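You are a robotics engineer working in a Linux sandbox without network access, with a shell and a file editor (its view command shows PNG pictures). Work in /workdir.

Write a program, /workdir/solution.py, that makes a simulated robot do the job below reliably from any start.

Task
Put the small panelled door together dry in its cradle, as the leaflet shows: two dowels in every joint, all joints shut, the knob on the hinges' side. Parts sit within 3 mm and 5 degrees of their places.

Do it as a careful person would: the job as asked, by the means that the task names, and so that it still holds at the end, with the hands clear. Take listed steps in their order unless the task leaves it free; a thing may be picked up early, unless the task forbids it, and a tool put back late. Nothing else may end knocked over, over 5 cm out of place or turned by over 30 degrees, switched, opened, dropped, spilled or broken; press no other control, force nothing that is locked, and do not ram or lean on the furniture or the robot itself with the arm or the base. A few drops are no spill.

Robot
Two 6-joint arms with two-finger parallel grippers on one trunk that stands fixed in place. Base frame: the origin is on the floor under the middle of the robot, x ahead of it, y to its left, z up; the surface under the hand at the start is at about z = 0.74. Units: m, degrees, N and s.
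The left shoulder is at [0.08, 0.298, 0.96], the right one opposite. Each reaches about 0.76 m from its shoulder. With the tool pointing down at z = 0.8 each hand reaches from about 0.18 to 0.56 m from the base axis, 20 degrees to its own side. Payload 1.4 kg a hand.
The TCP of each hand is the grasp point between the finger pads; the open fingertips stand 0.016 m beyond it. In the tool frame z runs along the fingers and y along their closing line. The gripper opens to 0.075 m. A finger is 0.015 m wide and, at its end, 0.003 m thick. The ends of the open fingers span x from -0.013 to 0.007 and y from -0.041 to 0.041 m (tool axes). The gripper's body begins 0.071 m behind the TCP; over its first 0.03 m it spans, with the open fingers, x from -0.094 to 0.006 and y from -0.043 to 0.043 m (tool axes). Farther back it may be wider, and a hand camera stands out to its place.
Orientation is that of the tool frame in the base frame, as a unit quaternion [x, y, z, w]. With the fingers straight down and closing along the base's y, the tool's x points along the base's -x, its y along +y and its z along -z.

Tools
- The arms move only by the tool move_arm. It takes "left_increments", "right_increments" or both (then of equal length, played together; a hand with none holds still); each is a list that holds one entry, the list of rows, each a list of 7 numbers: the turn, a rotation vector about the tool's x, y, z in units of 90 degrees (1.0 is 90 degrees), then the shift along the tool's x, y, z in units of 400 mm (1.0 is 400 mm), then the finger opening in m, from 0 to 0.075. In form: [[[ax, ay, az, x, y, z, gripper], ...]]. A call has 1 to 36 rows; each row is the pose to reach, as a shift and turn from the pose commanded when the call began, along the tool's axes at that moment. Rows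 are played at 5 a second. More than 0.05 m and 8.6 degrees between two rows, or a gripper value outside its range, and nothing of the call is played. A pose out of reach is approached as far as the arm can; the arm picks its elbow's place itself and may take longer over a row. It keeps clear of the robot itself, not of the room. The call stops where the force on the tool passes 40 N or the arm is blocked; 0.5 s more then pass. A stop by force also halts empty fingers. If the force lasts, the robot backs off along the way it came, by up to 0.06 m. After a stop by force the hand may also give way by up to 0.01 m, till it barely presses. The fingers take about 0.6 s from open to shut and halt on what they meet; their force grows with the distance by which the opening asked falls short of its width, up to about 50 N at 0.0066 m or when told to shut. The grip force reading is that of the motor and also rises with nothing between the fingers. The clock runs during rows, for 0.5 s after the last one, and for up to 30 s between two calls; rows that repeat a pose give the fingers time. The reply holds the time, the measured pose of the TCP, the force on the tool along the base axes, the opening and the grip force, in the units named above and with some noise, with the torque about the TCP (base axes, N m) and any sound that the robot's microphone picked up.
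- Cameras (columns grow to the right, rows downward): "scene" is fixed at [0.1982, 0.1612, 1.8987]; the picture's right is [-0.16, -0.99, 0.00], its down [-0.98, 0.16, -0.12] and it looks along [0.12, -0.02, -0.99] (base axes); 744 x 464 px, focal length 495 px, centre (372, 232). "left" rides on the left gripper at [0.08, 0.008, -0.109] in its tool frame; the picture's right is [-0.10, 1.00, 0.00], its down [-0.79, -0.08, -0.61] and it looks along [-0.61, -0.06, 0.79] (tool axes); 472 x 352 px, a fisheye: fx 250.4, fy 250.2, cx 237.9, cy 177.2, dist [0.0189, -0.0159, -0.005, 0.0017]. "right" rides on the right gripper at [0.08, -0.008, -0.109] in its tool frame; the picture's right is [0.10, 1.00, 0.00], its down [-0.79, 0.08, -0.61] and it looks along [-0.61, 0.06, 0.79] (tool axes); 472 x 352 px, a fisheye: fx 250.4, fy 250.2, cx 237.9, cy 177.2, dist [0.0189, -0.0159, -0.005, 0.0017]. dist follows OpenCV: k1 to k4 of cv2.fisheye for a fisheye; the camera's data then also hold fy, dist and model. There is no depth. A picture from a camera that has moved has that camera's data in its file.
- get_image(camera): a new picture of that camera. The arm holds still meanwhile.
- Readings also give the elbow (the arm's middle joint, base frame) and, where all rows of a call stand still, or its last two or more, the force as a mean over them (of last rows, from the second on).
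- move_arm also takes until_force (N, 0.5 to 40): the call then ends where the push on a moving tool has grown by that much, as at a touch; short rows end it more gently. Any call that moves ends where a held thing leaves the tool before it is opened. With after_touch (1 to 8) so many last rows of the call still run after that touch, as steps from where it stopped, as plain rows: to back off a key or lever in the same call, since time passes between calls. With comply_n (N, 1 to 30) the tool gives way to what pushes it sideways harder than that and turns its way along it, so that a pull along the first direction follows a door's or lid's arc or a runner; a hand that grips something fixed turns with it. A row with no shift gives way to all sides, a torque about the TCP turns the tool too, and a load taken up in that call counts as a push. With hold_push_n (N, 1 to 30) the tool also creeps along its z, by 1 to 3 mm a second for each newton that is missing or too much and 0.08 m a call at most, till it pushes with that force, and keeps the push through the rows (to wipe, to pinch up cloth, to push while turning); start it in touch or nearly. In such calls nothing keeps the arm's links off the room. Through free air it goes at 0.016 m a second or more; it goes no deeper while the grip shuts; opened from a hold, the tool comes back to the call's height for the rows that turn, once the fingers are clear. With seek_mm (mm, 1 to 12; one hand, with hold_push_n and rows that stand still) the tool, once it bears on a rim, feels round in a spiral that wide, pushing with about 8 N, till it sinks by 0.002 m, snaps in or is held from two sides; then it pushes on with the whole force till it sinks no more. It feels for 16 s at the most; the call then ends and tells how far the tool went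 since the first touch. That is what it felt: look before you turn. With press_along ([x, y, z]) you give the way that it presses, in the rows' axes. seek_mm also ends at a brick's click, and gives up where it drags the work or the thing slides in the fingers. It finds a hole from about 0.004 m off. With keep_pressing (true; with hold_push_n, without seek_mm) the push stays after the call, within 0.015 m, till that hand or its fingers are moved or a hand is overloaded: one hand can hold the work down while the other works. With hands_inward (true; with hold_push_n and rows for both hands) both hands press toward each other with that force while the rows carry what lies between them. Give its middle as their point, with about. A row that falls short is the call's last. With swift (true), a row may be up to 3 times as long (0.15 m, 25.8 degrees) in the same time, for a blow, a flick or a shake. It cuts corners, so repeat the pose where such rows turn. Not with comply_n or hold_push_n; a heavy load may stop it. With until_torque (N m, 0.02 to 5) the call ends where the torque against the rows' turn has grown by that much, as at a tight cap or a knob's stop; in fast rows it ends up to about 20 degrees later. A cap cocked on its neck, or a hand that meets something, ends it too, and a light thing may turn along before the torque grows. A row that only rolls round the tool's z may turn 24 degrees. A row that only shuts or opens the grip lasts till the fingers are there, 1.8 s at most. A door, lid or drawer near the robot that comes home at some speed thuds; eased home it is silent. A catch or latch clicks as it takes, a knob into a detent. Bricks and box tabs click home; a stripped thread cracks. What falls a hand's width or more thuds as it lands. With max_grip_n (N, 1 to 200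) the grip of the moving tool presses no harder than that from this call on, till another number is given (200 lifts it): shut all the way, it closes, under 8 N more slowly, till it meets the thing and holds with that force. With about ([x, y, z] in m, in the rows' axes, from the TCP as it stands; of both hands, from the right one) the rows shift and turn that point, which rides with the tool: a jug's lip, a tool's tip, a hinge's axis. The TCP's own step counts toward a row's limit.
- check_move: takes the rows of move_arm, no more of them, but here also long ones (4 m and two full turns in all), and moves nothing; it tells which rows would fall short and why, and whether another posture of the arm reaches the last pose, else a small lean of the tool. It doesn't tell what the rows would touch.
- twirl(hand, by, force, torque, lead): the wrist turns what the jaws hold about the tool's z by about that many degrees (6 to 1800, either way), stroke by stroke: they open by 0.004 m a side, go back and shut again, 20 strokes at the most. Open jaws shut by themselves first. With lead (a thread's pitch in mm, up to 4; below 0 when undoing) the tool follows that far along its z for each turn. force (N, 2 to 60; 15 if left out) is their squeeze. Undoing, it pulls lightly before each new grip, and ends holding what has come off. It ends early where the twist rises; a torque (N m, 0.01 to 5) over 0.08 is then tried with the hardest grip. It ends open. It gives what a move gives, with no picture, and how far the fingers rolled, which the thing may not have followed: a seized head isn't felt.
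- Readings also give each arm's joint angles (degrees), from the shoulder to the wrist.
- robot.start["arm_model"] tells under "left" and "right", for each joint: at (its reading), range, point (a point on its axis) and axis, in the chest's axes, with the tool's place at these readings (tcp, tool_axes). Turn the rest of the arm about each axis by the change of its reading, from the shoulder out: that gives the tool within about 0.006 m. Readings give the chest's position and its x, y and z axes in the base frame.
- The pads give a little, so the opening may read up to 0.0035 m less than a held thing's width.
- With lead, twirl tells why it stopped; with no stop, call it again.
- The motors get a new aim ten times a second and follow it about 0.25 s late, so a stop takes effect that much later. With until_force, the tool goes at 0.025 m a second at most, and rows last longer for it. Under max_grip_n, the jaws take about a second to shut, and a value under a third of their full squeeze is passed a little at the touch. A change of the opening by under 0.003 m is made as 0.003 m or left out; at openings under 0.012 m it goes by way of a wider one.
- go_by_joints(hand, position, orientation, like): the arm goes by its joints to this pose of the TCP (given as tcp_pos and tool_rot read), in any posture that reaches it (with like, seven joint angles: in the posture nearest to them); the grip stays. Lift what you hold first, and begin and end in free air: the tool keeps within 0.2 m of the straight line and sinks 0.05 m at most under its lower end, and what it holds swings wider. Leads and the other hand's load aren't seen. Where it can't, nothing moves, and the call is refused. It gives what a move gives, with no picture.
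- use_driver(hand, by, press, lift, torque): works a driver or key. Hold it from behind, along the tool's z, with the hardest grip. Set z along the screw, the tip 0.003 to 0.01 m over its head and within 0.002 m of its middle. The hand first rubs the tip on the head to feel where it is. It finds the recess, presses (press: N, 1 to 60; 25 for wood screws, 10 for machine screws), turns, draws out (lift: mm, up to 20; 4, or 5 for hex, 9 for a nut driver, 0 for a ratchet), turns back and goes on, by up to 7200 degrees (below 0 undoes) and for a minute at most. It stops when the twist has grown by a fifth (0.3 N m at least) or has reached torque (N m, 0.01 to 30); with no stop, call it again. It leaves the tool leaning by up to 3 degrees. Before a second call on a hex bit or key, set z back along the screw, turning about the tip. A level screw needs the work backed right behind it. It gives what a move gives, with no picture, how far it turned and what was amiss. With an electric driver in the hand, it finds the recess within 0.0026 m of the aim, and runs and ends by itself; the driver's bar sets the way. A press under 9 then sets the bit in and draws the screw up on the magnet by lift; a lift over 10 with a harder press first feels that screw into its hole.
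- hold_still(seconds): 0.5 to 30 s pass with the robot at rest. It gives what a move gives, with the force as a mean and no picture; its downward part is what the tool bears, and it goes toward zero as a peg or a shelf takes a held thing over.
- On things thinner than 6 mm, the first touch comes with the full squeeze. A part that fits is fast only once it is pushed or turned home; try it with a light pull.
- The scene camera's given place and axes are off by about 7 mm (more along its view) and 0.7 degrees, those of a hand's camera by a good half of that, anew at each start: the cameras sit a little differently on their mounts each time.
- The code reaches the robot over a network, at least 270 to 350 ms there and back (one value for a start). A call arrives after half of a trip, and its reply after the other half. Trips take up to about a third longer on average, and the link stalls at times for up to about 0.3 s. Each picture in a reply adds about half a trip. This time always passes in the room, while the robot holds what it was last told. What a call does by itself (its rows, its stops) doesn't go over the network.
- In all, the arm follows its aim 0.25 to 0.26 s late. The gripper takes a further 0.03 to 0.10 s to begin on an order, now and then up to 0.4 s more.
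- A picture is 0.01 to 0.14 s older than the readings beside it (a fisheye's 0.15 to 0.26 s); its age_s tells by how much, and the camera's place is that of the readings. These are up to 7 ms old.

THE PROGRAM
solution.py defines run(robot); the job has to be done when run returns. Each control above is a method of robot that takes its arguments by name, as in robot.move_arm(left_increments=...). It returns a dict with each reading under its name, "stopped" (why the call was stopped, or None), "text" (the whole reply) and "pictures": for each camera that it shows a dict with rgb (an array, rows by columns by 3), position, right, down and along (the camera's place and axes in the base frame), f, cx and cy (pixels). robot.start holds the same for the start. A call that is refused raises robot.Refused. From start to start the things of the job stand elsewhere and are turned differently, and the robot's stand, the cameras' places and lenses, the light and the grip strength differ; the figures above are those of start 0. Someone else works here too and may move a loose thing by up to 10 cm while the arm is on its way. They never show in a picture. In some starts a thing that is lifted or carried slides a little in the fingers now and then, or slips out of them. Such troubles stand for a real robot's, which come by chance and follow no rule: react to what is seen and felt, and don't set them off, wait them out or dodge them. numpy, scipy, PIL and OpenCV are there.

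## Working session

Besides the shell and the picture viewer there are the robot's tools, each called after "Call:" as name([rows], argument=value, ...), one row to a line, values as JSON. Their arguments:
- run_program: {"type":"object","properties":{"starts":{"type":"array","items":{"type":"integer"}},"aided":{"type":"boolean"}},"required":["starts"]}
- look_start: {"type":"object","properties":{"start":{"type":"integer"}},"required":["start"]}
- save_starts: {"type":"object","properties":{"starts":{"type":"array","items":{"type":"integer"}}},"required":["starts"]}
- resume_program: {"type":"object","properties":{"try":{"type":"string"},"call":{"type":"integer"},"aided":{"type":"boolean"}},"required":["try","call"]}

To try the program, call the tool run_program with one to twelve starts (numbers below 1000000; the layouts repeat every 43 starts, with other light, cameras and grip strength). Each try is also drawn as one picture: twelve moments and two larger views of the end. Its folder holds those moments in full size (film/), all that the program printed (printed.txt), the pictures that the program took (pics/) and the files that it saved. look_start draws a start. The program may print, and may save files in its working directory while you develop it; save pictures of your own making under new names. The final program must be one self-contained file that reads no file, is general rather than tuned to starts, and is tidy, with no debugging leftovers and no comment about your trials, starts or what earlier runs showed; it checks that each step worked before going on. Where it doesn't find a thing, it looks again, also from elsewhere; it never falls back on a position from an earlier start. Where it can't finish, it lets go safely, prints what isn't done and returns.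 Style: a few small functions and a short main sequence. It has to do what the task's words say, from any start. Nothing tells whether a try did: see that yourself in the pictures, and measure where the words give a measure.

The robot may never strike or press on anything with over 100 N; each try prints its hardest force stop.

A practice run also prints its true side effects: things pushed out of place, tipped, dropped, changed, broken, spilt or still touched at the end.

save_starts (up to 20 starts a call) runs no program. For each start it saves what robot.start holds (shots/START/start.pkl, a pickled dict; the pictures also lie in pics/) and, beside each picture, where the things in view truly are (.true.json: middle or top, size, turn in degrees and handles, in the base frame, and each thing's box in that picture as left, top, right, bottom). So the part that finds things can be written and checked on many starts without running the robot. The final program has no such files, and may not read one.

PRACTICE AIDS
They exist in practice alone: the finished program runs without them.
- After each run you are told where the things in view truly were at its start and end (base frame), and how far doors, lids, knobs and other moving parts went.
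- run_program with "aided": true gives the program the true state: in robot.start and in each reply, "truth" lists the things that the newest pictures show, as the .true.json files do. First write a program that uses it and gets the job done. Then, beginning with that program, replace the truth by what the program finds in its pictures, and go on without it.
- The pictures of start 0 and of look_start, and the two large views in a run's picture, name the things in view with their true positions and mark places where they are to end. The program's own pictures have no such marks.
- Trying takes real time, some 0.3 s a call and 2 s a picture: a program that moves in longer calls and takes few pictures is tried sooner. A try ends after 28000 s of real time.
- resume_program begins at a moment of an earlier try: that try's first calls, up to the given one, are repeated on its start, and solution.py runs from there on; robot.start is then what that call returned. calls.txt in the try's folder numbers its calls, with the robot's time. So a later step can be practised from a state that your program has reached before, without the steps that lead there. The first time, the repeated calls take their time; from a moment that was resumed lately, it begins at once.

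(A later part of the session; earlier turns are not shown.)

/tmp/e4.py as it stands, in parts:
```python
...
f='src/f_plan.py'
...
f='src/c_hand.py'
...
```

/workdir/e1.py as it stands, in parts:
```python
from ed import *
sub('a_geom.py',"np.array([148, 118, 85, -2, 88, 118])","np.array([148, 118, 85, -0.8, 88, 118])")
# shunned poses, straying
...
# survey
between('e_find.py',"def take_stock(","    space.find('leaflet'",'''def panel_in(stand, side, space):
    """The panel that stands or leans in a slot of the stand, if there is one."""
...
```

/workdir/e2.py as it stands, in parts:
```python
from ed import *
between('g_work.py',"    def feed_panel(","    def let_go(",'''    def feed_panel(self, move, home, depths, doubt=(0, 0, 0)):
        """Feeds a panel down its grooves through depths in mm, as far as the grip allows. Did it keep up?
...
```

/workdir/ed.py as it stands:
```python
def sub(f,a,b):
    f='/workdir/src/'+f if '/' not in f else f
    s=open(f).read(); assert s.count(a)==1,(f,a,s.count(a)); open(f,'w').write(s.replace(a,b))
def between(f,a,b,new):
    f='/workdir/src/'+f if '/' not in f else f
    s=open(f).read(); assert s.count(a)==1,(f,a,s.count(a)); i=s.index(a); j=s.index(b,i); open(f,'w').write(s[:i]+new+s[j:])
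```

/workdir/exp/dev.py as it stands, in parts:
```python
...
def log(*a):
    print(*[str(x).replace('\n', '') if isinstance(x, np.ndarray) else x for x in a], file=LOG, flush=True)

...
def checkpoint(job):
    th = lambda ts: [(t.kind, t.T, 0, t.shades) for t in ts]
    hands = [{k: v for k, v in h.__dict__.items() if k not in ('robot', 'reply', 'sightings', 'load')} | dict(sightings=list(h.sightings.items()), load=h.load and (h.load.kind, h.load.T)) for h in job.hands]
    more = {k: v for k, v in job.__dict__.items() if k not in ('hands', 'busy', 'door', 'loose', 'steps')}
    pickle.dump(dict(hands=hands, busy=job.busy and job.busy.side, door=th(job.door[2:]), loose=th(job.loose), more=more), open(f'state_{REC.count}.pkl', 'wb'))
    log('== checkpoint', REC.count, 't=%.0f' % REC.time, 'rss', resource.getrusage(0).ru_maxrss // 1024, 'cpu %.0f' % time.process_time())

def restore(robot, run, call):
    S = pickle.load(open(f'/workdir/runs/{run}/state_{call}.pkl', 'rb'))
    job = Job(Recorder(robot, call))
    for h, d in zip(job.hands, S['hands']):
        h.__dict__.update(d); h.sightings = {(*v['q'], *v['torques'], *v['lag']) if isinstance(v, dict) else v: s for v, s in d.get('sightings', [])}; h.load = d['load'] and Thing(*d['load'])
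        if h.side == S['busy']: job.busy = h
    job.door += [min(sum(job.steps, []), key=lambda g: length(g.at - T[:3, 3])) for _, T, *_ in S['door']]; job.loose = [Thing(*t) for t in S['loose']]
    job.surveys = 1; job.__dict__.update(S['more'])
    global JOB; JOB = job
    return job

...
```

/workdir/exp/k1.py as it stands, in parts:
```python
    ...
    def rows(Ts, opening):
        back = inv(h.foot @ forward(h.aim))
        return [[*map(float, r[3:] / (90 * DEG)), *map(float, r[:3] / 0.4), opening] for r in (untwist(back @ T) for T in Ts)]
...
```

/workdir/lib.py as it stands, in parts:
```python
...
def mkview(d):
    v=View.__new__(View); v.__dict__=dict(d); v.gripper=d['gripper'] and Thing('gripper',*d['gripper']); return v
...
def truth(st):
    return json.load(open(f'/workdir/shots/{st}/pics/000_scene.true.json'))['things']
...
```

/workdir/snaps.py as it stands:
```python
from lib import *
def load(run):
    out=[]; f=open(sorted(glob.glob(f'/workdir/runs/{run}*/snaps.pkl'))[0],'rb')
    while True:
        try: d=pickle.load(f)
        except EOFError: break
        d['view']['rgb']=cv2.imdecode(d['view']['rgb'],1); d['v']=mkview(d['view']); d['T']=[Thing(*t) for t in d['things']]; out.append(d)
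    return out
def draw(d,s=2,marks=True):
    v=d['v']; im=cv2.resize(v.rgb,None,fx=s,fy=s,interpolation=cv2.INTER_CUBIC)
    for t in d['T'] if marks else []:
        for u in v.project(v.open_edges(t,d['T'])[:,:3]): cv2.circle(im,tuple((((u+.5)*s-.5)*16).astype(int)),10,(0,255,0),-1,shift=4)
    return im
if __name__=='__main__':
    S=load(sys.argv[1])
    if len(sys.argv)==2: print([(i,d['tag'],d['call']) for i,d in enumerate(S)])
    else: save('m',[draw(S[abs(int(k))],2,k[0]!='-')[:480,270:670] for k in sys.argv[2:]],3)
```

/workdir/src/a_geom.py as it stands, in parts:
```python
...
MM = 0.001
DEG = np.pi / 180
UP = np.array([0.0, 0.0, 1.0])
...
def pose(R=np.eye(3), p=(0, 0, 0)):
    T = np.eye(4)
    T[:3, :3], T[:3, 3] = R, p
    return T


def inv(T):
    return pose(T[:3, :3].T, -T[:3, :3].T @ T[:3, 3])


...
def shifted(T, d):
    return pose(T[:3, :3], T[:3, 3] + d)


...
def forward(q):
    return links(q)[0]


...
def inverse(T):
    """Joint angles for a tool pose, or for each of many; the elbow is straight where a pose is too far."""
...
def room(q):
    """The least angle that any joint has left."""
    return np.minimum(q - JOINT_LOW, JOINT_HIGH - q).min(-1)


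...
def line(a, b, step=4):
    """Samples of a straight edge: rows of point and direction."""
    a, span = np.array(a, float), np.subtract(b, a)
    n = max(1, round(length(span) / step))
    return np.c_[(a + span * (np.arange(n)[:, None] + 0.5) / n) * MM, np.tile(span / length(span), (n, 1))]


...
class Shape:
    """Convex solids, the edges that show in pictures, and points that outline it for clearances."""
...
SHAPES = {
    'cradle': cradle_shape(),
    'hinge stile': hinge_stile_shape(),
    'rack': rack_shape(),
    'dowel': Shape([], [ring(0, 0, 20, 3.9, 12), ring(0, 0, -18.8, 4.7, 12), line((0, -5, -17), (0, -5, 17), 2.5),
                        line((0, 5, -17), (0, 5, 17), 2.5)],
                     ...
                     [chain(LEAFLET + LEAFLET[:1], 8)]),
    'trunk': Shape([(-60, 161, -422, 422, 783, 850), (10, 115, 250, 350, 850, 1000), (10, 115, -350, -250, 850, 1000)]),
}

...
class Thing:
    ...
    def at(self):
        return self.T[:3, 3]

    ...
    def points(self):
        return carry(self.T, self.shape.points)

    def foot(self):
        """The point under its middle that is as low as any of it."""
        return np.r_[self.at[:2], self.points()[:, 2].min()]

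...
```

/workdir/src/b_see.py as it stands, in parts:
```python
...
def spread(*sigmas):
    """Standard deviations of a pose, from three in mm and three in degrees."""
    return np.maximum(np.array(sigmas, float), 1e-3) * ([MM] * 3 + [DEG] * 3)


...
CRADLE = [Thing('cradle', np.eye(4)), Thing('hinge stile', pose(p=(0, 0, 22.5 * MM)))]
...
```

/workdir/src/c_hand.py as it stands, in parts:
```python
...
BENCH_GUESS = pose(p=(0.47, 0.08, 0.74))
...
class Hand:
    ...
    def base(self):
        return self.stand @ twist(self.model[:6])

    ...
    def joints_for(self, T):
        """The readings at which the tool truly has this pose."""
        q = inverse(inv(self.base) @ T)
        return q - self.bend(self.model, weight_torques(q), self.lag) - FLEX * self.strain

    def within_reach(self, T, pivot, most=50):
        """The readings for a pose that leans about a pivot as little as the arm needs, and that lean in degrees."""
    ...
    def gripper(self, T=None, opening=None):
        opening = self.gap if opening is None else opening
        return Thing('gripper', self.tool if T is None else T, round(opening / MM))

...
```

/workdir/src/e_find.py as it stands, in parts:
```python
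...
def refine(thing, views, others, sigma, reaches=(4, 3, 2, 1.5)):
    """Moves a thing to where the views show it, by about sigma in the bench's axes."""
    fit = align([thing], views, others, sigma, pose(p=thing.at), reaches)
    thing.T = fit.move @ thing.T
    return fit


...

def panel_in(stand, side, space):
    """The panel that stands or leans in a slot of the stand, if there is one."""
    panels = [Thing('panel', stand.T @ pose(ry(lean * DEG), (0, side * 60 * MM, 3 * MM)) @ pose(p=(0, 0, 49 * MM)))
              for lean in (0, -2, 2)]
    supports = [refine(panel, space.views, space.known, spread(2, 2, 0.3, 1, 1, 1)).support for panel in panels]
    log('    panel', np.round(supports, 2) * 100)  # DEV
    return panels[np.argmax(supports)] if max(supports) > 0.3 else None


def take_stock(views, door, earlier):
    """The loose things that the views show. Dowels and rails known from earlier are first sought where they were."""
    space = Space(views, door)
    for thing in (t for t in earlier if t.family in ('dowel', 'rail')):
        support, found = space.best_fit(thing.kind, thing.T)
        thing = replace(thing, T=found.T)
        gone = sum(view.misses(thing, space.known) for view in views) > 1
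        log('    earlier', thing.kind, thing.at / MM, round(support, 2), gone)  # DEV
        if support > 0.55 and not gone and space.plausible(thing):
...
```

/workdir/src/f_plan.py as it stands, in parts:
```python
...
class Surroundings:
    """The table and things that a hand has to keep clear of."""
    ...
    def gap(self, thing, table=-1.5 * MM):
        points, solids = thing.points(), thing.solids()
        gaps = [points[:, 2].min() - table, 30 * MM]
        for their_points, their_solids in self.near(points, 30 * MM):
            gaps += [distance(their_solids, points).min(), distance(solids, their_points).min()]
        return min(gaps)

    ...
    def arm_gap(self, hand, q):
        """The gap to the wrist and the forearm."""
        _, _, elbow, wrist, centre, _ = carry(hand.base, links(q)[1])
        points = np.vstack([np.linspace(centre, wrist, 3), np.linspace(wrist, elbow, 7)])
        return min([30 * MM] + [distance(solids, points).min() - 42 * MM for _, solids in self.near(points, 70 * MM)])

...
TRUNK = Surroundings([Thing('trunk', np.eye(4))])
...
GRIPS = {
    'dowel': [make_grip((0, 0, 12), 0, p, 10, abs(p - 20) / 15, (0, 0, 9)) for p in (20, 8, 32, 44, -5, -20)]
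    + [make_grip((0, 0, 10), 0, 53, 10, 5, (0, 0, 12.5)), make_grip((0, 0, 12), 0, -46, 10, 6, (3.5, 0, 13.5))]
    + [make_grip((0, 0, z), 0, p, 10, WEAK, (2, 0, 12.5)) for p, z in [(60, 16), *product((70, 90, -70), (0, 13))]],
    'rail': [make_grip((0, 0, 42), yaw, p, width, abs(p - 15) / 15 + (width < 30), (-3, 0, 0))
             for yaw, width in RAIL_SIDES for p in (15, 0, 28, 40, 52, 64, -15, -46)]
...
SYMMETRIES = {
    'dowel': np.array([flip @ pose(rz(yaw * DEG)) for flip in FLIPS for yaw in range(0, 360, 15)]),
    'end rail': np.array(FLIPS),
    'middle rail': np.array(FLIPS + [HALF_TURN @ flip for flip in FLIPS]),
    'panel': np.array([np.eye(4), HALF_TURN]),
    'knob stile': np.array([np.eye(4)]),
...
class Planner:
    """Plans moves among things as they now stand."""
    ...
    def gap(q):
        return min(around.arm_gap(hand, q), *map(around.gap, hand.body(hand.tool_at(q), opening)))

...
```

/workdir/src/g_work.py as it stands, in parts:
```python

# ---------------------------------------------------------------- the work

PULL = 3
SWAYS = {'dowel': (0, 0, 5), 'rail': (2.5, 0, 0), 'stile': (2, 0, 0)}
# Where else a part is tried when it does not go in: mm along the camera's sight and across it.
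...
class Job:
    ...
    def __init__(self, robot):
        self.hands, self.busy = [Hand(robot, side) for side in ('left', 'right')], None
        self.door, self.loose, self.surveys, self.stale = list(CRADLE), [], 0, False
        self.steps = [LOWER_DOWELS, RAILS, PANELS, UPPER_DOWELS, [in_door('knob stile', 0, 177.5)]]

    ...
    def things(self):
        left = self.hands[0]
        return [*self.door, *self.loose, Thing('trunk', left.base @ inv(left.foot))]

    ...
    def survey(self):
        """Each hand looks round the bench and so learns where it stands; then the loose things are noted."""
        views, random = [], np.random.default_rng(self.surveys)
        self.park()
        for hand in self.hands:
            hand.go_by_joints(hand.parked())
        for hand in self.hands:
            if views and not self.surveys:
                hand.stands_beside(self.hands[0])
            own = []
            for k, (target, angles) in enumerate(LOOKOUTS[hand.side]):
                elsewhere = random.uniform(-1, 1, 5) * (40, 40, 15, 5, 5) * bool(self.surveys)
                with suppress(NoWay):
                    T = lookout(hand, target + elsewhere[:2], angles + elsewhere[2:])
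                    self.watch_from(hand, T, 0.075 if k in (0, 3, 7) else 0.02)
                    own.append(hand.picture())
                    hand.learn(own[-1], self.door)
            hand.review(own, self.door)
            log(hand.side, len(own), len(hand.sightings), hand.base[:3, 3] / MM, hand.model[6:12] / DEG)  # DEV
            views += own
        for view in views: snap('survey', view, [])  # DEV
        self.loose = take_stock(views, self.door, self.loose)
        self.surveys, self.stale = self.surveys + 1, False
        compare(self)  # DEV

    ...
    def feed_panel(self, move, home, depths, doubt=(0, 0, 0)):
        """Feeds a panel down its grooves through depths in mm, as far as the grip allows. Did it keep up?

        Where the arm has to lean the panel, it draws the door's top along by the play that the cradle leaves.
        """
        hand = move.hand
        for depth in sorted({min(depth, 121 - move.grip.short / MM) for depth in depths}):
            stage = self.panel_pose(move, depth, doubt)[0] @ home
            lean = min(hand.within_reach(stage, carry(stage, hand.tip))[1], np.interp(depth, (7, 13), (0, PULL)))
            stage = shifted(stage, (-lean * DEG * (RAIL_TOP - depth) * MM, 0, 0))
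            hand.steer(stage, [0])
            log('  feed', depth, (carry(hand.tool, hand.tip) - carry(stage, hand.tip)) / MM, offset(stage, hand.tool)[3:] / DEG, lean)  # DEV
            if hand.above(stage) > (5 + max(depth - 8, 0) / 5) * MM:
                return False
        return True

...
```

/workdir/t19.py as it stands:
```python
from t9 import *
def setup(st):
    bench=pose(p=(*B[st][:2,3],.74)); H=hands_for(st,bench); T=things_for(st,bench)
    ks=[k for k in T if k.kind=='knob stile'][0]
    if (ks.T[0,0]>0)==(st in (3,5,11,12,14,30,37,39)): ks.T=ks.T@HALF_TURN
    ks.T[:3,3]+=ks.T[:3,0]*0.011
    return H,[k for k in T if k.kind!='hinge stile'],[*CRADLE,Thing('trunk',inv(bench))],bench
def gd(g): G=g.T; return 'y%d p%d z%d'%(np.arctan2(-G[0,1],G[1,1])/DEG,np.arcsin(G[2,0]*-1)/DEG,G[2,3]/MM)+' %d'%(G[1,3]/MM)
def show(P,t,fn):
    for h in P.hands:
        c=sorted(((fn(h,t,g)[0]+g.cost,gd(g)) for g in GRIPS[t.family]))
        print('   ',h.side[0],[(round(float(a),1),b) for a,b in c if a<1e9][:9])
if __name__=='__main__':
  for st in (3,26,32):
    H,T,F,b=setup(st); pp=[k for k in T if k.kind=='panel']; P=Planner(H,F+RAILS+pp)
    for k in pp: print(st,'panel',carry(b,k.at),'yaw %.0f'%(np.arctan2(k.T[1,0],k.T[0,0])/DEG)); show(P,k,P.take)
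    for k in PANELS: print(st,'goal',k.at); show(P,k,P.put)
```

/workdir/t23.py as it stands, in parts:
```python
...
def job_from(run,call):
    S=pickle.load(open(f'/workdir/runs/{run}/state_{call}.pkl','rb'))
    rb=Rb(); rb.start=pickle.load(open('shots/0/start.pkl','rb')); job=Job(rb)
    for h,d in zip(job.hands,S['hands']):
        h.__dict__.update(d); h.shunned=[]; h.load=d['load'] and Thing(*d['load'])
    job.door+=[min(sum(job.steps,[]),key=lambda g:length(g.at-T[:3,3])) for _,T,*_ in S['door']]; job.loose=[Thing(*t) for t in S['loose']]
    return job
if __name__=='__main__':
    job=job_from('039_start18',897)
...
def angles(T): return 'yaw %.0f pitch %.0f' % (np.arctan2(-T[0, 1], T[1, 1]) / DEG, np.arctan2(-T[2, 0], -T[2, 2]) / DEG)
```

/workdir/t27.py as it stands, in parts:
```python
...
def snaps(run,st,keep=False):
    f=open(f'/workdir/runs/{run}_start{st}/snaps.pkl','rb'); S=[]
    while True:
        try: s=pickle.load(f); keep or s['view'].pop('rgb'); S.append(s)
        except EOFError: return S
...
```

```bash
cd /workdir; sed -i 's/^PULL = 3$//; s/(0, PULL)/(0, 3.5)/' src/g_work.py; python - <<'E'
import sys; sys.path.insert(0,'/workdir')
from ed import *
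sub('e_find.py',"for lean in (0, -2, 2)]","for lean in (0, -2, 2, -4, 4)]")
sub('g_work.py',"the work\n\n\nSWAYS","the work\n\nSWAYS")
E
cat > t45.py <<'E'
from t23 import *
def why(job,t,grips):
    P=Planner(job.hands,job.things); A=P.around(t)
    for h in job.hands:
        for name,g in grips:
            poses=t.T@SYMMETRIES[t.kind]@g.T; q=inverse(inv(h.base)@poses)-h.model[6:12]
            ok=(room(q)>2*DEG)&(poses[:,2,2]<-.3)&(abs(poses[:,2,1])<.4); rows=[]
            for p,qq in zip(poses[ok],q[ok]):
                G=h.gripper(p,g.width+.01); piv=t.foot()+.02*UP
                gaps={k.kind:round(Surroundings([k]).gap(G,-1)/MM,1) for k in job.things if k is not t}
                k=min(gaps,key=gaps.get)
                rows.append((angles(p)[4:].split()[0],'J3 %.0f J4 %.0f'%tuple(qq[2:4]/DEG),k[:5],float(gaps[k]),'tab %.0f'%(G.points()[:,2].min()/MM),'read %.0f'%(TRUNK.gap(h.gripper(h.foot@forward(h.joints_for(p)),g.width+.01),-1)/MM),'arm %.0f'%(A.arm_gap(h,h.joints_for(p))/MM),float(h.within_reach(shifted(p,.024*UP),piv,9)[1])))
            if rows: print(h.side[0],name,sorted(rows,key=lambda r:-r[3])[:2])
if __name__=='__main__':
    job=job_from('042_start52',78); t=[t for t in job.loose if t.kind=='dowel'][-1]; print([h.base[:3,3]/MM for h in job.hands])
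    why(job,t,[(gd(g),g) for g in GRIPS['dowel']])
    job=job_from('042_start84',max(int(f.split('_')[-1][:-4]) for f in glob.glob('runs/042_start84/state_*.pkl')))
    t=[t for t in job.loose if t.family=='rail'][0]; print([h.base[:3,3]/MM for h in job.hands])
    why(job,t,[(gd(g)+' x%d'%(g.T[0,3]/MM),g) for g in GRIPS['rail'] if g.T[1,1]>.5 or g.T[0,1]<-.5])
E
OMP_NUM_THREADS=1 python t45.py | cut -c1-230
```

```text
[array([-487.87,  131.6 ,  219.89]), array([-473.35, -468.84,  218.06])]
l y0 p53 z17 0 [('-3', 'J3 -40 J4 -81', 'cradl', -11.1, 'tab 12', 'read 30', 'arm 30', 0.0), ('-18', 'J3 -33 J4 -88', 'hinge', -13.2, 'tab 12', 'read 30', 'arm 30', 0.0)]
l y0 p59 z23 0 [('-63', 'J3 -49 J4 -78', 'cradl', -3.1, 'tab 1', 'read 30', 'arm 30', 0.0), ('-18', 'J3 -22 J4 -103', 'hinge', -10.8, 'tab 1', 'read 30', 'arm 30', 0.0)]
l y0 p70 z6 0 [('-63', 'J3 -35 J4 -103', 'cradl', -9.8, 'tab -40', 'read 30', 'arm 30', 0.0), ('12', 'J3 -31 J4 -105', 'cradl', -11.2, 'tab -40', 'read 30', 'arm 30', 0.0)]
l y0 p70 z19 0 [('-63', 'J3 -34 J4 -102', 'cradl', -11.6, 'tab -27', 'read 30', 'arm 30', 0.0), ('12', 'J3 -31 J4 -104', 'cradl', -15.8, 'tab -27', 'read 30', 'arm 30', 0.0)]
r y0 p53 z17 0 [('27', 'J3 -35 J4 -91', 'rack', -9.6, 'tab 12', 'read 30', 'arm 30', 0.0), ('42', 'J3 -38 J4 -88', 'rack', -9.6, 'tab 12', 'read 30', 'arm 30', 0.0)]
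r y0 p59 z23 0 [('42', 'J3 -26 J4 -103', 'rack', -9.4, 'tab 1', 'read 30', 'arm 30', 0.0), ('57', 'J3 -37 J4 -93', 'rack', -9.4, 'tab 1', 'read 30', 'arm 30', 0.0)]
r y0 p70 z6 0 [('42', 'J3 -16 J4 -125', 'rack', -11.0, 'tab -40', 'read 30', 'arm 30', 0.0), ('57', 'J3 -25 J4 -116', 'rack', -11.0, 'tab -40', 'read 30', 'arm 30', 0.0)]
r y0 p70 z19 0 [('42', 'J3 -16 J4 -124', 'rack', -9.2, 'tab -27', 'read 30', 'arm 30', 0.0), ('57', 'J3 -25 J4 -115', 'rack', -9.2, 'tab -27', 'read 30', 'arm 30', 0.0)]
[array([-321.04,  278.23,  217.26]), array([-338.28, -317.29,  221.69])]
l y0 p14 z41 0 x-2 [('-21', 'J3 55 J4 -61', 'trunk', -17.6, 'tab 79', 'read -9', 'arm 30', 0.0)]
l y0 p0 z42 0 x-3 [('-21', 'J3 44 J4 -51', 'trunk', -18.7, 'tab 81', 'read -9', 'arm 30', 0.0)]
l y0 p28 z40 0 x-2 [('-21', 'J3 63 J4 -69', 'trunk', -17.0, 'tab 78', 'read -9', 'arm 30', 0.0)]
l y0 p39 z40 0 x-2 [('-21', 'J3 71 J4 -76', 'trunk', -17.9, 'tab 79', 'read -10', 'arm 29', 0.0)]
l y0 p52 z39 0 x-1 [('-21', 'J3 77 J4 -84', 'trunk', -32.9, 'tab 71', 'read -32', 'arm 15', 0.0)]
l y0 p64 z39 0 x-1 [('-21', 'J3 82 J4 -93', 'trunk', -33.4, 'tab 41', 'read -33', 'arm 7', 0.0)]
l y0 p-14 z42 0 x-2 [('-21', 'J3 34 J4 -40', 'trunk', -21.4, 'tab 82', 'read -11', 'arm 30', 0.0)]
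l y0 p-46 z44 0 x-2 [('-21', 'J3 11 J4 -15', 'trunk', -21.4, 'tab 77', 'read -18', 'arm 16', 0.0), ('159', 'J3 79 J4 -86', 'trunk', -30.6, 'tab 77', 'read -29', 'arm 6', 0.0)]
l y90 p14 z41 -2 x0 [('-111', 'J3 54 J4 -58', 'trunk', -19.7, 'tab 79', 'read -11', 'arm 30', 0.0)]
l y90 p0 z42 -3 x0 [('-111', 'J3 46 J4 -51', 'trunk', -19.3, 'tab 81', 'read -15', 'arm 30', 0.0)]
l y90 p28 z40 -2 x0 [('-111', 'J3 60 J4 -63', 'trunk', -19.4, 'tab 78', 'read -10', 'arm 30', 0.0)]
l y90 p39 z40 -2 x0 [('-111', 'J3 64 J4 -67', 'trunk', -20.0, 'tab 79', 'read -8', 'arm 27', 0.0)]
l y90 p52 z39 -1 x0 [('-111', 'J3 67 J4 -69', 'trunk', -20.2, 'tab 71', 'read -7', 'arm 30', 0.0)]
l y90 p64 z39 -1 x0 [('-111', 'J3 66 J4 -66', 'trunk', -20.5, 'tab 41', 'read -7', 'arm 30', 0.0)]
l y90 p-14 z42 -2 x0 [('-111', 'J3 37 J4 -42', 'trunk', -19.8, 'tab 82', 'read -18', 'arm 30', 0.0), ('69', 'J3 62 J4 -58', 'trunk', -20.8, 'tab 82', 'read -8', 'arm 30', 0.0)]
l y90 p-46 z44 -2 x0 [('69', 'J3 66 J4 -71', 'trunk', -20.5, 'tab 77', 'read -8', 'arm 30', 0.0), ('-111', 'J3 17 J4 -20', 'trunk', -32.6, 'tab 77', 'read -29', 'arm 30', 0.0)]
l y0 p64 z42 0 x-8 [('-21', 'J3 80 J4 -86', 'trunk', -31.7, 'tab 45', 'read -33', 'arm 10', 0.0)]
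l y0 p70 z41 0 x-8 [('-21', 'J3 81 J4 -89', 'trunk', -32.9, 'tab 30', 'read -33', 'arm 5', 0.0)]
l y0 p0 z52 0 x5 [('-21', 'J3 42 J4 -48', 'trunk', -10.8, 'tab 91', 'read -1', 'arm 30', 0.0)]
l y0 p0 z52 0 x11 [('-21', 'J3 40 J4 -48', 'trunk', -5.5, 'tab 91', 'read 4', 'arm 30', 0.0)]
l y90 p64 z42 -8 x0 [('-111', 'J3 64 J4 -60', 'trunk', -17.8, 'tab 45', 'read -4', 'arm 30', 0.0)]
l y90 p70 z41 -8 x0 [('-111', 'J3 62 J4 -53', 'trunk', -18.0, 'tab 30', 'read -3', 'arm 30', 0.0)]
l y90 p0 z52 5 x0 [('69', 'J3 55 J4 -47', 'trunk', -16.5, 'tab 91', 'read -6', 'arm 30', 0.0), ('-111', 'J3 43 J4 -48', 'trunk', -17.7, 'tab 91', 'read -13', 'arm 30', 0.0)]
l y90 p0 z52 11 x0 [('69', 'J3 56 J4 -47', 'trunk', -14.3, 'tab 91', 'read -3', 'arm 30', 0.0), ('-111', 'J3 42 J4 -48', 'trunk', -19.1, 'tab 91', 'read -15', 'arm 30', 0.0)]
r y0 p14 z41 0 x-2 [('159', 'J3 -10 J4 -31', 'trunk', -17.1, 'tab 79', 'read -5', 'arm 30', 0.0), ('-21', 'J3 -12 J4 -28', 'trunk', -17.6, 'tab 79', 'read -3', 'arm 30', 0.0)]
r y0 p0 z42 0 x-3 [('159', 'J3 -12 J4 -30', 'trunk', -17.9, 'tab 81', 'read -8', 'arm 30', 0.0), ('-21', 'J3 -10 J4 -31', 'trunk', -18.7, 'tab 81', 'read -1', 'arm 30', 0.0)]
r y0 p28 z40 0 x-2 [('-21', 'J3 -15 J4 -24', 'trunk', -17.0, 'tab 78', 'read -4', 'arm 30', 0.0), ('159', 'J3 -10 J4 -30', 'trunk', -18.3, 'tab 78', 'read -3', 'arm 30', 0.0)]
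r y0 p39 z40 0 x-2 [('-21', 'J3 -20 J4 -17', 'trunk', -17.9, 'tab 79', 'read -7', 'arm 30', 0.0), ('159', 'J3 -12 J4 -28', 'trunk', -18.7, 'tab 79', 'read -2', 'arm 30', 0.0)]
r y0 p52 z39 0 x-1 [('159', 'J3 -15 J4 -21', 'trunk', -20.1, 'tab 71', 'read -1', 'arm 30', 0.0)]
r y0 p-14 z42 0 x-2 [('159', 'J3 -17 J4 -26', 'trunk', -19.4, 'tab 82', 'read -10', 'arm 30', 0.0), ('-21', 'J3 -10 J4 -32', 'trunk', -21.4, 'tab 82', 'read -3', 'arm 30', 0.0)]
r y0 p-46 z44 0 x-2 [('-21', 'J3 -18 J4 -24', 'trunk', -21.4, 'tab 77', 'read -4', 'arm 20', 0.0), ('159', 'J3 -34 J4 -9', 'trunk', -30.6, 'tab 77', 'read -30', 'arm 4', 0.0)]
r y90 p14 z41 -2 x0 [('69', 'J3 -2 J4 -49', 'trunk', -20.2, 'tab 79', 'read -4', 'arm 30', 0.0)]
r y90 p0 z42 -3 x0 [('69', 'J3 -29 J4 -23', 'trunk', -20.2, 'tab 81', 'read -4', 'arm 30', 0.0)]
r y90 p28 z40 -2 x0 [('69', 'J3 16 J4 -71', 'trunk', -19.4, 'tab 78', 'read -5', 'arm 30', 0.0)]
r y90 p39 z40 -2 x0 [('69', 'J3 31 J4 -91', 'trunk', -20.2, 'tab 79', 'read -8', 'arm 30', 0.0)]
r y90 p52 z39 -1 x0 [('69', 'J3 43 J4 -114', 'trunk', -32.6, 'tab 71', 'read -33', 'arm 30', 0.0)]
r y90 p64 z39 -1 x0 [('69', 'J3 53 J4 -139', 'trunk', -33.2, 'tab 41', 'read -33', 'arm 30', 0.0)]
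r y0 p0 z52 0 x5 [('-21', 'J3 -11 J4 -29', 'trunk', -10.8, 'tab 91', 'read 6', 'arm 30', 0.0), ('159', 'J3 -14 J4 -28', 'trunk', -16.9, 'tab 91', 'read -7', 'arm 30', 0.0)]
r y0 p0 z52 0 x11 [('-21', 'J3 -11 J4 -29', 'trunk', -5.5, 'tab 91', 'read 10', 'arm 30', 0.0), ('159', 'J3 -15 J4 -28', 'trunk', -19.1, 'tab 91', 'read -10', 'arm 30', 0.0)]
r y90 p64 z42 -8 x0 [('69', 'J3 55 J4 -139', 'trunk', -32.9, 'tab 45', 'read -33', 'arm 30', 0.0)]
r y90 p70 z41 -8 x0 [('69', 'J3 58 J4 -153', 'trunk', -33.4, 'tab 30', 'read -33', 'arm 30', 0.0)]
r y90 p0 z52 5 x0 [('69', 'J3 -35 J4 -19', 'trunk', -16.5, 'tab 91', 'read -0', 'arm 30', 0.0)]
r y90 p0 z52 11 x0 [('69', 'J3 -38 J4 -17', 'trunk', -14.3, 'tab 91', 'read 2', 'arm 30', 0.0)]
```

```bash
cd /workdir; cat > t46.py <<'E'
from t19 import *
for st in range(43):
    rows=[(x['name'][:10],x['centre'][:2],x['yaw']) for x in truth(st) if x['centre'][0]<.215 and abs(x['centre'][1])<.47]
    far=[]
    H,T,F,b=setup(st) if st not in (15,24,29,35) else (None,[],None,None)
    far=[(t.at/MM).round()[:2].tolist() for t in T if t.kind=='dowel' and t.at[0]>.09 and abs(t.at[1])<.26 and b[0,3]+t.at[0]>.62]
    if rows or far: print(st,rows,'FAR' if far else '',far or '',b[:2,3].round(3) if far else '')
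E
OMP_NUM_THREADS=1 python t46.py | cut -c1-200; grep -m3 "middle rail" runs/042_start84/log.txt | cut -c1-200; ls runs/042_start84/film | head -20
```

```text
1 [] FAR [[132.0, -109.0]] [0.5  0.17]
3 [] FAR [[137.0, -49.0]] [0.55 0.07]
4 [('fluted dow', [0.212, 0.076], 106.0)] FAR [[192.0, -29.0]] [0.44 0.12]
7 [] FAR [[142.0, -117.0]] [0.48 0.08]
9 [] FAR [[121.0, -149.0], [103.0, -105.0]] [0.55 0.17]
10 [] FAR [[232.0, -28.0]] [0.44 0.19]
11 [] FAR [[139.0, -229.0]] [0.5  0.07]
13 [] FAR [[159.0, -244.0], [153.0, -44.0]] [0.49 0.06]
14 [] FAR [[165.0, -44.0]] [0.49 0.07]
15 [('fluted dow', [0.209, -0.165], 59.0)]   
17 [('fluted dow', [0.181, -0.284], -32.0)]   
18 [] FAR [[185.0, -41.0]] [0.5  0.07]
19 [('knob stile', [0.204, -0.232], -81.0)]   
20 [('knob stile', [0.184, -0.033], -89.0), ('fluted dow', [0.204, -0.28], 11.0)]   
21 [('knob stile', [0.191, -0.199], -91.0)]   
23 [] FAR [[139.0, 53.0], [125.0, -86.0], [171.0, 5.0]] [0.51 0.11]
26 [] FAR [[119.0, -146.0]] [0.55 0.12]
28 [] FAR [[157.0, -143.0]] [0.5  0.18]
34 [('knob stile', [0.179, -0.08], -90.0)]   
35 [('knob stile', [0.208, -0.189], -85.0), ('fluted dow', [0.209, -0.011], 116.0)]   
36 [] FAR [[112.0, -115.0]] [0.56 0.13]
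37 [('fluted dow', [0.211, 0.091], -66.0), ('fluted dow', [0.181, -0.156], 74.0)]   
38 [] FAR [[119.0, -247.0]] [0.55 0.12]
40 [] FAR [[137.0, -253.0]] [ 0.49 -0.02]
41 [('knob stile', [0.214, -0.221], -83.0), ('twin-groov', [0.182, 0.12], -111.0), ('end rail', [0.192, 0.235], -78.0), ('fluted dow', [0.182, -0.019], 161.0)]   
    earlier middle rail [-213.   100.1   55. ] 0.85 False
    earlier middle rail [-213.   100.3   55. ] 0.78 False
END [['middle rail'], ['panel', 'panel'], ['dowel', 'dowel', 'dowel', 'dowel', 'dowel', 'dowel'], ['knob stile']]
00_0s.png
01_40s.png
02_78s.png
03_117s.png
04_195s.png
05_279s.png
06_436s.png
07_605s.png
08_785s.png
09_920s.png
10_1076s.png
11_1227s.png
```

```bash
cd /workdir; cat > t47.py <<'E'
from snaps import *
from t23 import job_from
for f in sorted(glob.glob('runs/04[12]_*')):
    run=f[5:]; cs=sorted(int(g.split('_')[-1][:-4]) for g in glob.glob(f+'/state_*.pkl'))
    S=pickle.load(open(f+f'/state_{cs[0]}.pkl','rb')); job=job_from(run,cs[0])
    F=open(f+'/snaps.pkl','rb'); tr=pickle.load(F)['truth']
    while not any(t['name']=='hinge stile' for t in tr or []):
        try: tr=pickle.load(F)['truth']
        except EOFError: break
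    c=[t for t in tr if t['name']=='hinge stile']
    if not c: continue
    c=np.array(c[0]['centre'])-(0,0,.0225)
    print(run,(c/MM).round(),'layout',(pickle.load(open('benches.pkl','rb'))[int(run.split('start')[1])%43][:2,3]/MM).round(),[(((h.foot@inv(h.base))[:3,3]-c)/MM).round().tolist() for h in job.hands],[(Rotation.from_matrix(h.base[:3,:3]).as_rotvec()/DEG).round(1).tolist() for h in job.hands])
E
OMP_NUM_THREADS=1 python t47.py
```

```text
041_start14 [495.  70. 740.] layout [490.  68.] [[-21.0, -3.0, 1.0], [-9.0, -8.0, 0.0]] [[-0.1, -0.7, 0.5], [0.1, -0.4, 0.6]]Traceback (most recent call last):
  File "/workdir/t47.py", line 13, in <module>
    print(run,(c/MM).round(),'layout',(pickle.load(open('benches.pkl','rb'))[int(run.split('start')[1])%43][:2,3]/MM).round(),[(((h.foot@inv(h.base))[:3,3]-c)/MM).round().tolist() for h in job.hands],[(Rotation.from_matrix(h.base[:3,:3]).as_rotvec()/DEG).round(1).tolist() for h in job.hands])
                                       ~~~~~~~~~~~~~~~~~~~~~~~~~~~~~~~~~~~~~^^^^^^^^^^^^^^^^^^^^^^^^^^^^^^^
KeyError: 29
```

```bash
cd /workdir; sed -i "s/,'layout',(pickle.load(open('benches.pkl','rb'))\[int(run.split('start')\[1\])%43\]\[:2,3\]\/MM).round()//" t47.py; OMP_NUM_THREADS=1 python t47.py
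```

```text
041_start14 [495.  70. 740.] [[-21.0, -3.0, 1.0], [-9.0, -8.0, 0.0]] [[-0.1, -0.7, 0.5], [0.1, -0.4, 0.6]]
041_start29 [445.  20. 740.] [[-4.0, -5.0, -9.0], [-5.0, -0.0, -5.0]] [[-0.0, -1.3, 0.3], [-0.1, -1.1, 0.6]]
041_start36 [545. 120. 740.] [[4.0, 3.0, -6.0], [-17.0, 6.0, -6.0]] [[-0.3, -0.9, 0.1], [-0.1, -1.1, -0.2]]
042_start54 [495.  70. 740.] [[12.0, 8.0, -7.0], [-25.0, -3.0, -5.0]] [[-0.1, -0.9, -0.2], [-0.2, -1.3, 0.2]]
042_start79 [545. 120. 740.] [[4.0, 3.0, -6.0], [-16.0, 5.0, -7.0]] [[-0.3, -0.9, 0.0], [0.0, -1.0, -0.2]]
042_start81 [545. 120. 740.] [[9.0, -0.0, -8.0], [8.0, 3.0, -2.0]] [[-0.2, -1.0, 0.2], [-0.1, -0.4, -0.3]]
```

```bash
cd /workdir; cat > t48.py <<'E'
from snaps import *
from t23 import job_from
SHAPES['trunk'].edges=np.vstack([line((160,-420,z),(160,420,z),8) for z in (785,850)])
def first_survey(run):
    out=[]; f=open(f'/workdir/runs/{run}/snaps.pkl','rb')
    while True:
        d=pickle.load(f)
        if d['tag']!='survey':
            if out: return out
            continue
        d['view']['rgb']=cv2.imdecode(d['view']['rgb'],1); out.append(mkview(d['view']))
if __name__=='__main__':
  for f in sorted(glob.glob('runs/04[12]_*'))[:int(sys.argv[1])]:
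    run=f[5:]; cs=sorted(int(g.split('_')[-1][:-4]) for g in glob.glob(f+'/state_*.pkl')); job=job_from(run,cs[0]); views=first_survey(run)
    chest=np.mean([(h.base@inv(h.foot))[:3,3]+h.base[:3,:3]@[.16,0,.82]-[.16,0,.82] for h in job.hands],0); t0=time.time()
    res=[]
    for dx in range(-24,25,6):
        t=Thing('trunk',pose(p=(chest[0]+dx*MM,chest[1],-.74))); fit=refine(t,views,job.door+job.loose,spread(5,0,2,0,0,.5),(6,4,3,2))
        res.append((round(fit.support,2),*(-t.at/MM).round(1).tolist(),round(np.arctan2(t.T[1,0],t.T[0,0])/DEG,1),fit.samples))
    print(run,(-chest/MM).round(),max(res),[float(r[0]) for r in res],'%.1fs'%(time.time()-t0))
E
OMP_NUM_THREADS=1 python t48.py 30 | sed 's/np.float64//g'
```

```text
041_start11 [491.  73. 741.] ((0.78), 492.0, 72.6, 731.0, (-0.0), 347) [0.73, 0.74, 0.76, 0.78, 0.78, 0.71, 0.08, 0.3, 0.3] 0.4s
041_start12 [432. 122. 740.] ((0.94), 441.8, 122.0, 794.3, (-0.0), 625) [0.62, 0.62, 0.63, 0.61, 0.07, 0.93, 0.94, 0.93, 0.09] 0.4s
041_start14 [480.  68. 743.] ((0.9), 491.5, 67.8, 794.1, (-0.0), 552) [0.72, 0.74, 0.75, 0.72, 0.01, 0.89, 0.9, 0.89, 0.89] 0.4s
041_start15 [454. 118. 738.] ((0.72), 442.3, 118.1, 731.1, (0.0), 437) [0.0, 0.66, 0.67, 0.68, 0.7, 0.72, 0.72, 0.19, 0.07] 0.3s
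041_start20 [393. 120. 739.] ((0.62), 392.0, 119.8, 730.9, (-0.0), 607) [0.59, 0.6, 0.61, 0.62, 0.61, 0.2, 0.22, 0.24, 0.21] 0.4s
041_start24 [450.  68. 738.] ((0.58), 442.3, 67.7, 731.1, (-0.1), 462) [0.48, 0.49, 0.5, 0.51, 0.54, 0.58, 0.22, 0.13, 0.14] 0.4s
041_start26 [551. 122. 739.] ((0.76), 542.1, 122.1, 731.0, (-0.1), 356) [0.7, 0.7, 0.7, 0.71, 0.74, 0.75, 0.76, 0.17, 0.15] 0.3s
041_start29 [442.  19. 738.] ((0.93), 441.8, 19.2, 794.4, (-0.0), 483) [0.71, 0.73, 0.74, 0.75, 0.76, 0.28, 0.93, 0.12, 0.22] 0.4s
041_start34 [398. 122. 739.] ((0.69), 391.8, 122.0, 730.6, (-0.0), 628) [0.0, 0.61, 0.64, 0.67, 0.69, 0.69, 0.49, 0.13, 0.16] 0.4s
041_start36 [540. 123. 739.] ((0.64), 542.1, 123.5, 730.9, (-0.0), 476) [0.56, 0.58, 0.6, 0.62, 0.64, 0.1, 0.22, 0.28, 0.27] 0.4s
041_start5 [495. 167. 740.] ((0.7), 492.2, 167.0, 731.0, (-0.1), 526) [0.63, 0.64, 0.66, 0.67, 0.7, 0.27, 0.08, 0.12, 0.12] 0.4s
041_start9 [538. 167. 739.] ((0.7), 542.0, 167.4, 730.8, (-0.0), 485) [0.68, 0.69, 0.7, 0.7, 0.21, 0.09, 0.22, 0.26, 0.26] 0.4s
042_start52 [538. 168. 738.] ((0.52), 542.5, 167.9, 731.3, (-0.1), 403) [0.48, 0.49, 0.51, 0.52, 0.23, 0.1, 0.2, 0.21, 0.29] 0.4s
042_start54 [490.  72. 740.] ((0.84), 492.0, 72.2, 730.8, (0.0), 322) [0.74, 0.77, 0.81, 0.83, 0.84, 0.09, 0.09, 0.12, 0.22] 0.3s
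042_start57 [480.  68. 743.] ((0.92), 491.5, 68.1, 794.1, (-0.0), 572) [0.69, 0.71, 0.72, 0.7, 0.01, 0.17, 0.92, 0.92, 0.91] 0.4s
042_start58 [455. 119. 737.] ((0.72), 442.5, 118.9, 731.4, (-0.0), 394) [0.0, 0.63, 0.64, 0.66, 0.67, 0.69, 0.72, 0.34, 0.25] 0.3s
042_start64 [395.  69. 737.] ((0.65), 392.0, 69.4, 730.7, (-0.1), 609) [0.6, 0.61, 0.62, 0.64, 0.65, 0.64, 0.49, 0.22, 0.24] 0.5s
042_start67 [449.  68. 739.] ((0.75), 442.2, 68.4, 731.1, (-0.1), 449) [0.66, 0.67, 0.68, 0.68, 0.7, 0.75, 0.23, 0.08, 0.08] 0.4s
042_start69 [551. 122. 740.] ((0.91), 541.8, 122.0, 794.5, (-0.0), 439) [0.71, 0.73, 0.73, 0.74, 0.74, 0.76, 0.76, 0.21, 0.91] 0.3s
042_start75 [556. -82. 739.] ((0.64), 542.3, -81.9, 731.0, (0.0), 337) [0.17, 0.16, 0.15, 0.61, 0.62, 0.62, 0.64, 0.44, 0.16] 0.3s
042_start77 [398. 122. 739.] ((0.55), 392.0, 122.0, 730.9, (-0.0), 696) [0.47, 0.49, 0.5, 0.52, 0.53, 0.55, 0.03, 0.2, 0.2] 0.4s
042_start79 [540. 123. 739.] ((0.96), 541.7, 123.1, 794.5, (0.0), 534) [0.66, 0.66, 0.67, 0.7, 0.7, 0.29, 0.96, 0.96, 0.27] 0.4s
042_start81 [554. 121. 739.] ((0.57), 542.7, 121.0, 731.6, (-0.0), 329) [0.0, 0.5, 0.52, 0.52, 0.54, 0.55, 0.57, 0.18, 0.16] 0.3s
042_start84 [388.  19. 738.] ((0.69), 392.3, 18.7, 731.1, (0.0), 581) [0.69, 0.69, 0.67, 0.68, 0.09, 0.11, 0.19, 0.19, 0.15] 0.5s
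```

```bash
cd /workdir; cat > e3.py <<'E'
from ed import *
sub('a_geom.py',"""    'trunk': Shape([(-60, 161, -422, 422, 783, 850), (10, 115, 250, 350, 850, 1000), (10, 115, -350, -250, 850, 1000)]),
""","""    'trunk': Shape([(-60, 161, -422, 422, 790, 850), (10, 115, 250, 350, 850, 1000), (10, 115, -350, -250, 850, 1000)],
                   [line((161, -420, 795), (161, 420, 795), 8)]),
""")
sub('e_find.py',"def panel_in(",'''def best_of(things, views, others, sigma):
    """Fits each of some guesses to the views; returns the best one and its support."""
    supports = [refine(thing, views, others, sigma).support for thing in things]
    log('    best', things[0].kind, np.round(supports, 2) * 100)  # DEV
    return things[np.argmax(supports)], max(supports)


def find_trunk(views, hands, things):
    """The robot's own trunk, placed by the lower edge of the plate at its front."""
    x, y, _ = np.mean([(hand.base - hand.foot)[:3, 3] for hand in hands], axis=0)
    guesses = [Thing('trunk', pose(p=(x + more * MM, y, -BENCH_GUESS[2, 3]))) for more in range(-24, 25, 4)]
    trunk, support = best_of(guesses, views, things, spread(5, 0, 0, 0, 0, 0))
    return trunk if support > 0.5 else None


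def panel_in(''')
between('e_find.py',"    supports = [refine(panel","def take_stock","""    panel, support = best_of(panels, space.views, space.known, spread(2, 2, 0.3, 1, 1, 1))
    return panel if support > 0.3 else None


""")
sub('g_work.py',"self.door, self.loose, self.surveys, self.stale = list(CRADLE), [], 0, False","self.door, self.loose, self.trunk, self.surveys, self.stale = list(CRADLE), [], None, 0, False")
sub('g_work.py',"Thing('trunk', left.base @ inv(left.foot))]","self.trunk or Thing('trunk', left.base @ inv(left.foot))]")
sub('g_work.py',"        self.surveys, self.stale = self.surveys + 1, False\n","        self.trunk = self.trunk or find_trunk(views, self.hands, self.door + self.loose)\n        self.surveys, self.stale = self.surveys + 1, False\n")
sub('/workdir/exp/dev.py',"('hands', 'busy', 'door', 'loose', 'steps')}","('hands', 'busy', 'door', 'loose', 'steps', 'trunk')}")
sub('/workdir/exp/dev.py',"loose=th(job.loose), more=more)","loose=th(job.loose), more=more, trunk=job.trunk and job.trunk.T)")
sub('/workdir/exp/dev.py',"    job.surveys = 1; job.__dict__","    job.trunk = Thing('trunk', S['trunk']) if S.get('trunk') is not None else None\n    job.surveys = 1; job.__dict__")
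sub('/workdir/t23.py',"    return job\n","    job.trunk = Thing('trunk', S['trunk']) if S.get('trunk') is not None else None\n    return job\n")
E
python e3.py; cat > t49.py <<'E'
from snaps import *
from t23 import job_from
def first_survey(run):
    out=[]; f=open(f'/workdir/runs/{run}/snaps.pkl','rb')
    while True:
        d=pickle.load(f)
        if d['tag']!='survey':
            if out: return out
            continue
        d['view']['rgb']=cv2.imdecode(d['view']['rgb'],1); out.append(mkview(d['view']))
if __name__=='__main__':
  for f in sorted(glob.glob('runs/042_*')):
    run=f[5:]; cs=sorted(int(g.split('_')[-1][:-4]) for g in glob.glob(f+'/state_*.pkl')); job=job_from(run,cs[0]); views=first_survey(run)
    t=find_trunk(views,job.hands,job.door+job.loose); print(run,t and -t.at/MM)
E
OMP_NUM_THREADS=1 python t49.py | paste - - | cut -c1-150; ls runs/042_start54/film start0/pics; python -c "
import cv2; im=cv2.imread('runs/042_start54/film/'+sorted(__import__('os').listdir('runs/042_start54/film'))[8]); print(im.shape)"
```

```text
    best trunk [ 0.  5.  5. 90. 90. 91. 90. 90.  4.  5.  7. 10. 10.]	042_start52 [543.14 168.62 740.  ]
    best trunk [ 5.  4.  4. 92. 93. 93. 93. 93. 91.  2.  6.  6.  7.]	042_start54 [493.08  71.82 740.  ]
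    best trunk [94. 94. 94. 94. 94. 94.  5.  8.  8.  7.  3.  7.  7.]	042_start57 [493.02  68.99 740.  ]
    best trunk [14. 14.  0.  0.  5.  5.  5.  5. 92. 92. 93. 93. 92.]	042_start58 [443.14 119.3  740.  ]
    best trunk [13. 12. 12. 12.  2. 67. 68. 68. 68. 32. 32. 17. 14.]	042_start64 [393.26  69.69 740.  ]
    best trunk [ 6.  6.  7.  6.  6.  5.  5. 95. 95. 96. 96.  5. 13.]	042_start67 [443.1   69.18 740.  ]
    best trunk [10. 10. 10. 10.  9.  8.  8. 91. 92. 91. 92. 91.  6.]	042_start69 [543.08 121.24 740.  ]
    best trunk [ 9.  8.  9. 15. 14. 14. 14. 93. 94. 94. 94. 94. 94.]	042_start75 [543.2 -81.  740. ]
    best trunk [ 6.  7.  7.  7.  5. 76. 76. 76. 75. 18. 29. 24. 26.]	042_start77 [393.05 121.7  740.  ]
    best trunk [ 7.  7.  5.  5. 97. 96. 96. 96. 96.  1.  1.  8.  8.]	042_start79 [542.96 122.7  740.  ]
    best trunk [ 3.  0. 11. 11. 11. 10.  4.  2. 90. 91. 90. 90.  3.]	042_start81 [543.31 120.47 740.  ]
    best trunk [18.  5.  4. 74. 76. 77. 78. 27. 25. 19. 19. 17. 12.]	042_start84 [393.06  19.25 740.  ]
runs/042_start54/film:
00_0s.png
01_51s.png
02_102s.png
03_195s.png
04_314s.png
05_489s.png
06_756s.png
07_932s.png
08_1151s.png
09_1423s.png
10_1753s.png
11_2103s.png

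start0/pics:
000_left.json
000_left.png
000_right.json
000_right.png
000_scene.json
000_scene.png
(400, 640, 3)
```

View /workdir/runs/043_start81/film.png

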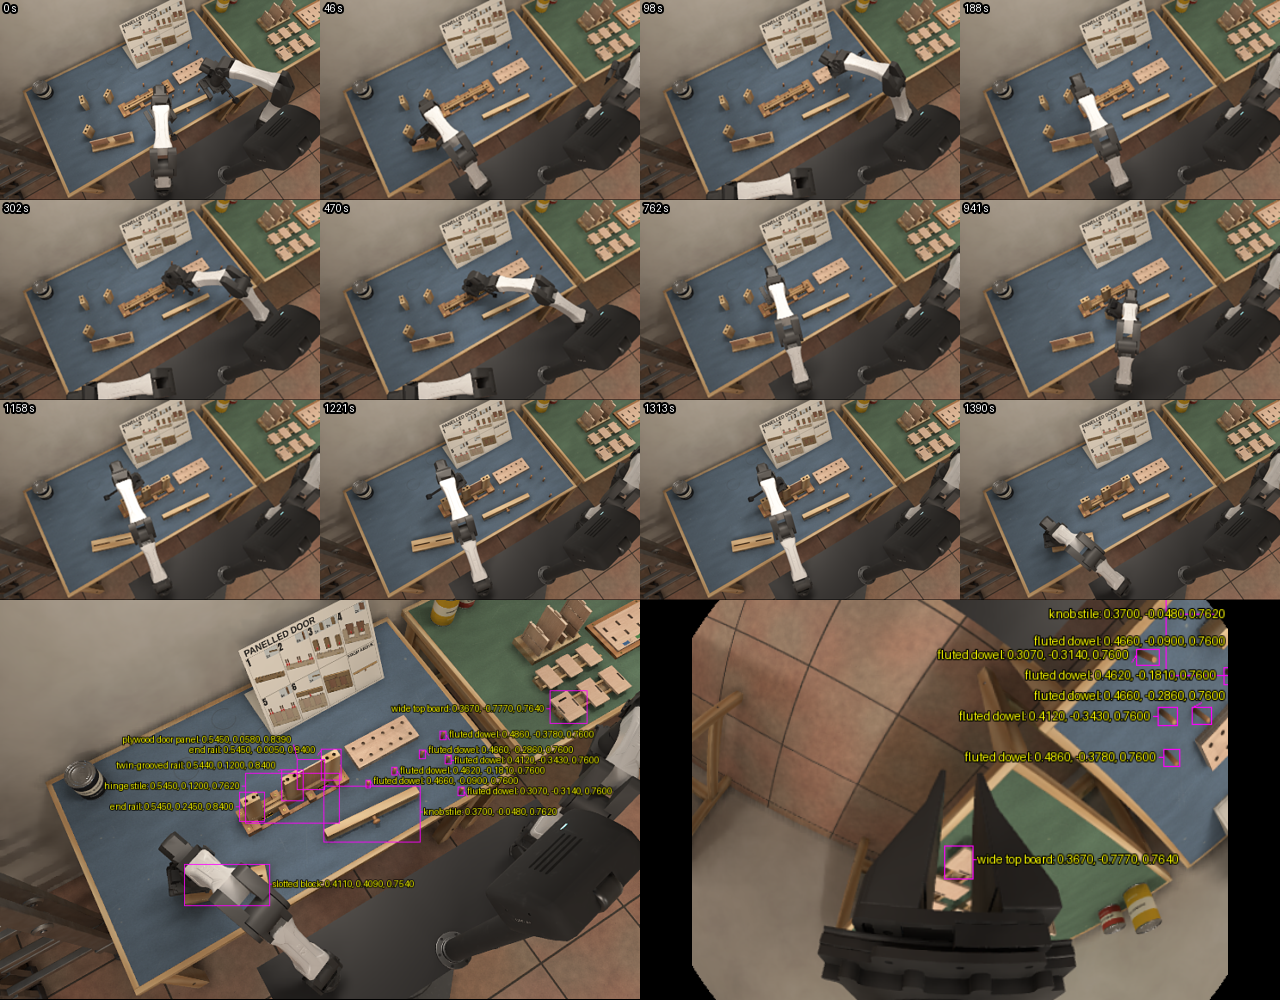

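```bash
cd /workdir; sed -i 's/for more in range(-24, 25, 4)/for more in range(-32, 33, 8)/' src/e_find.py; python - <<'E'
import cv2,glob
f=sorted(glob.glob('/workdir/runs/043_start81/film/*'))
a=cv2.imread(f[8])[110:250,170:310]; b=cv2.imread(f[1])[170:310,160:300]
import numpy as np
im=np.hstack([cv2.resize(x,None,fx=4,fy=4,interpolation=cv2.INTER_CUBIC) for x in (a,b)])
cv2.imwrite('/workdir/v/m.png',(255*(im/255.)**.6).astype('uint8'))
E
```

```text
(no output)
```

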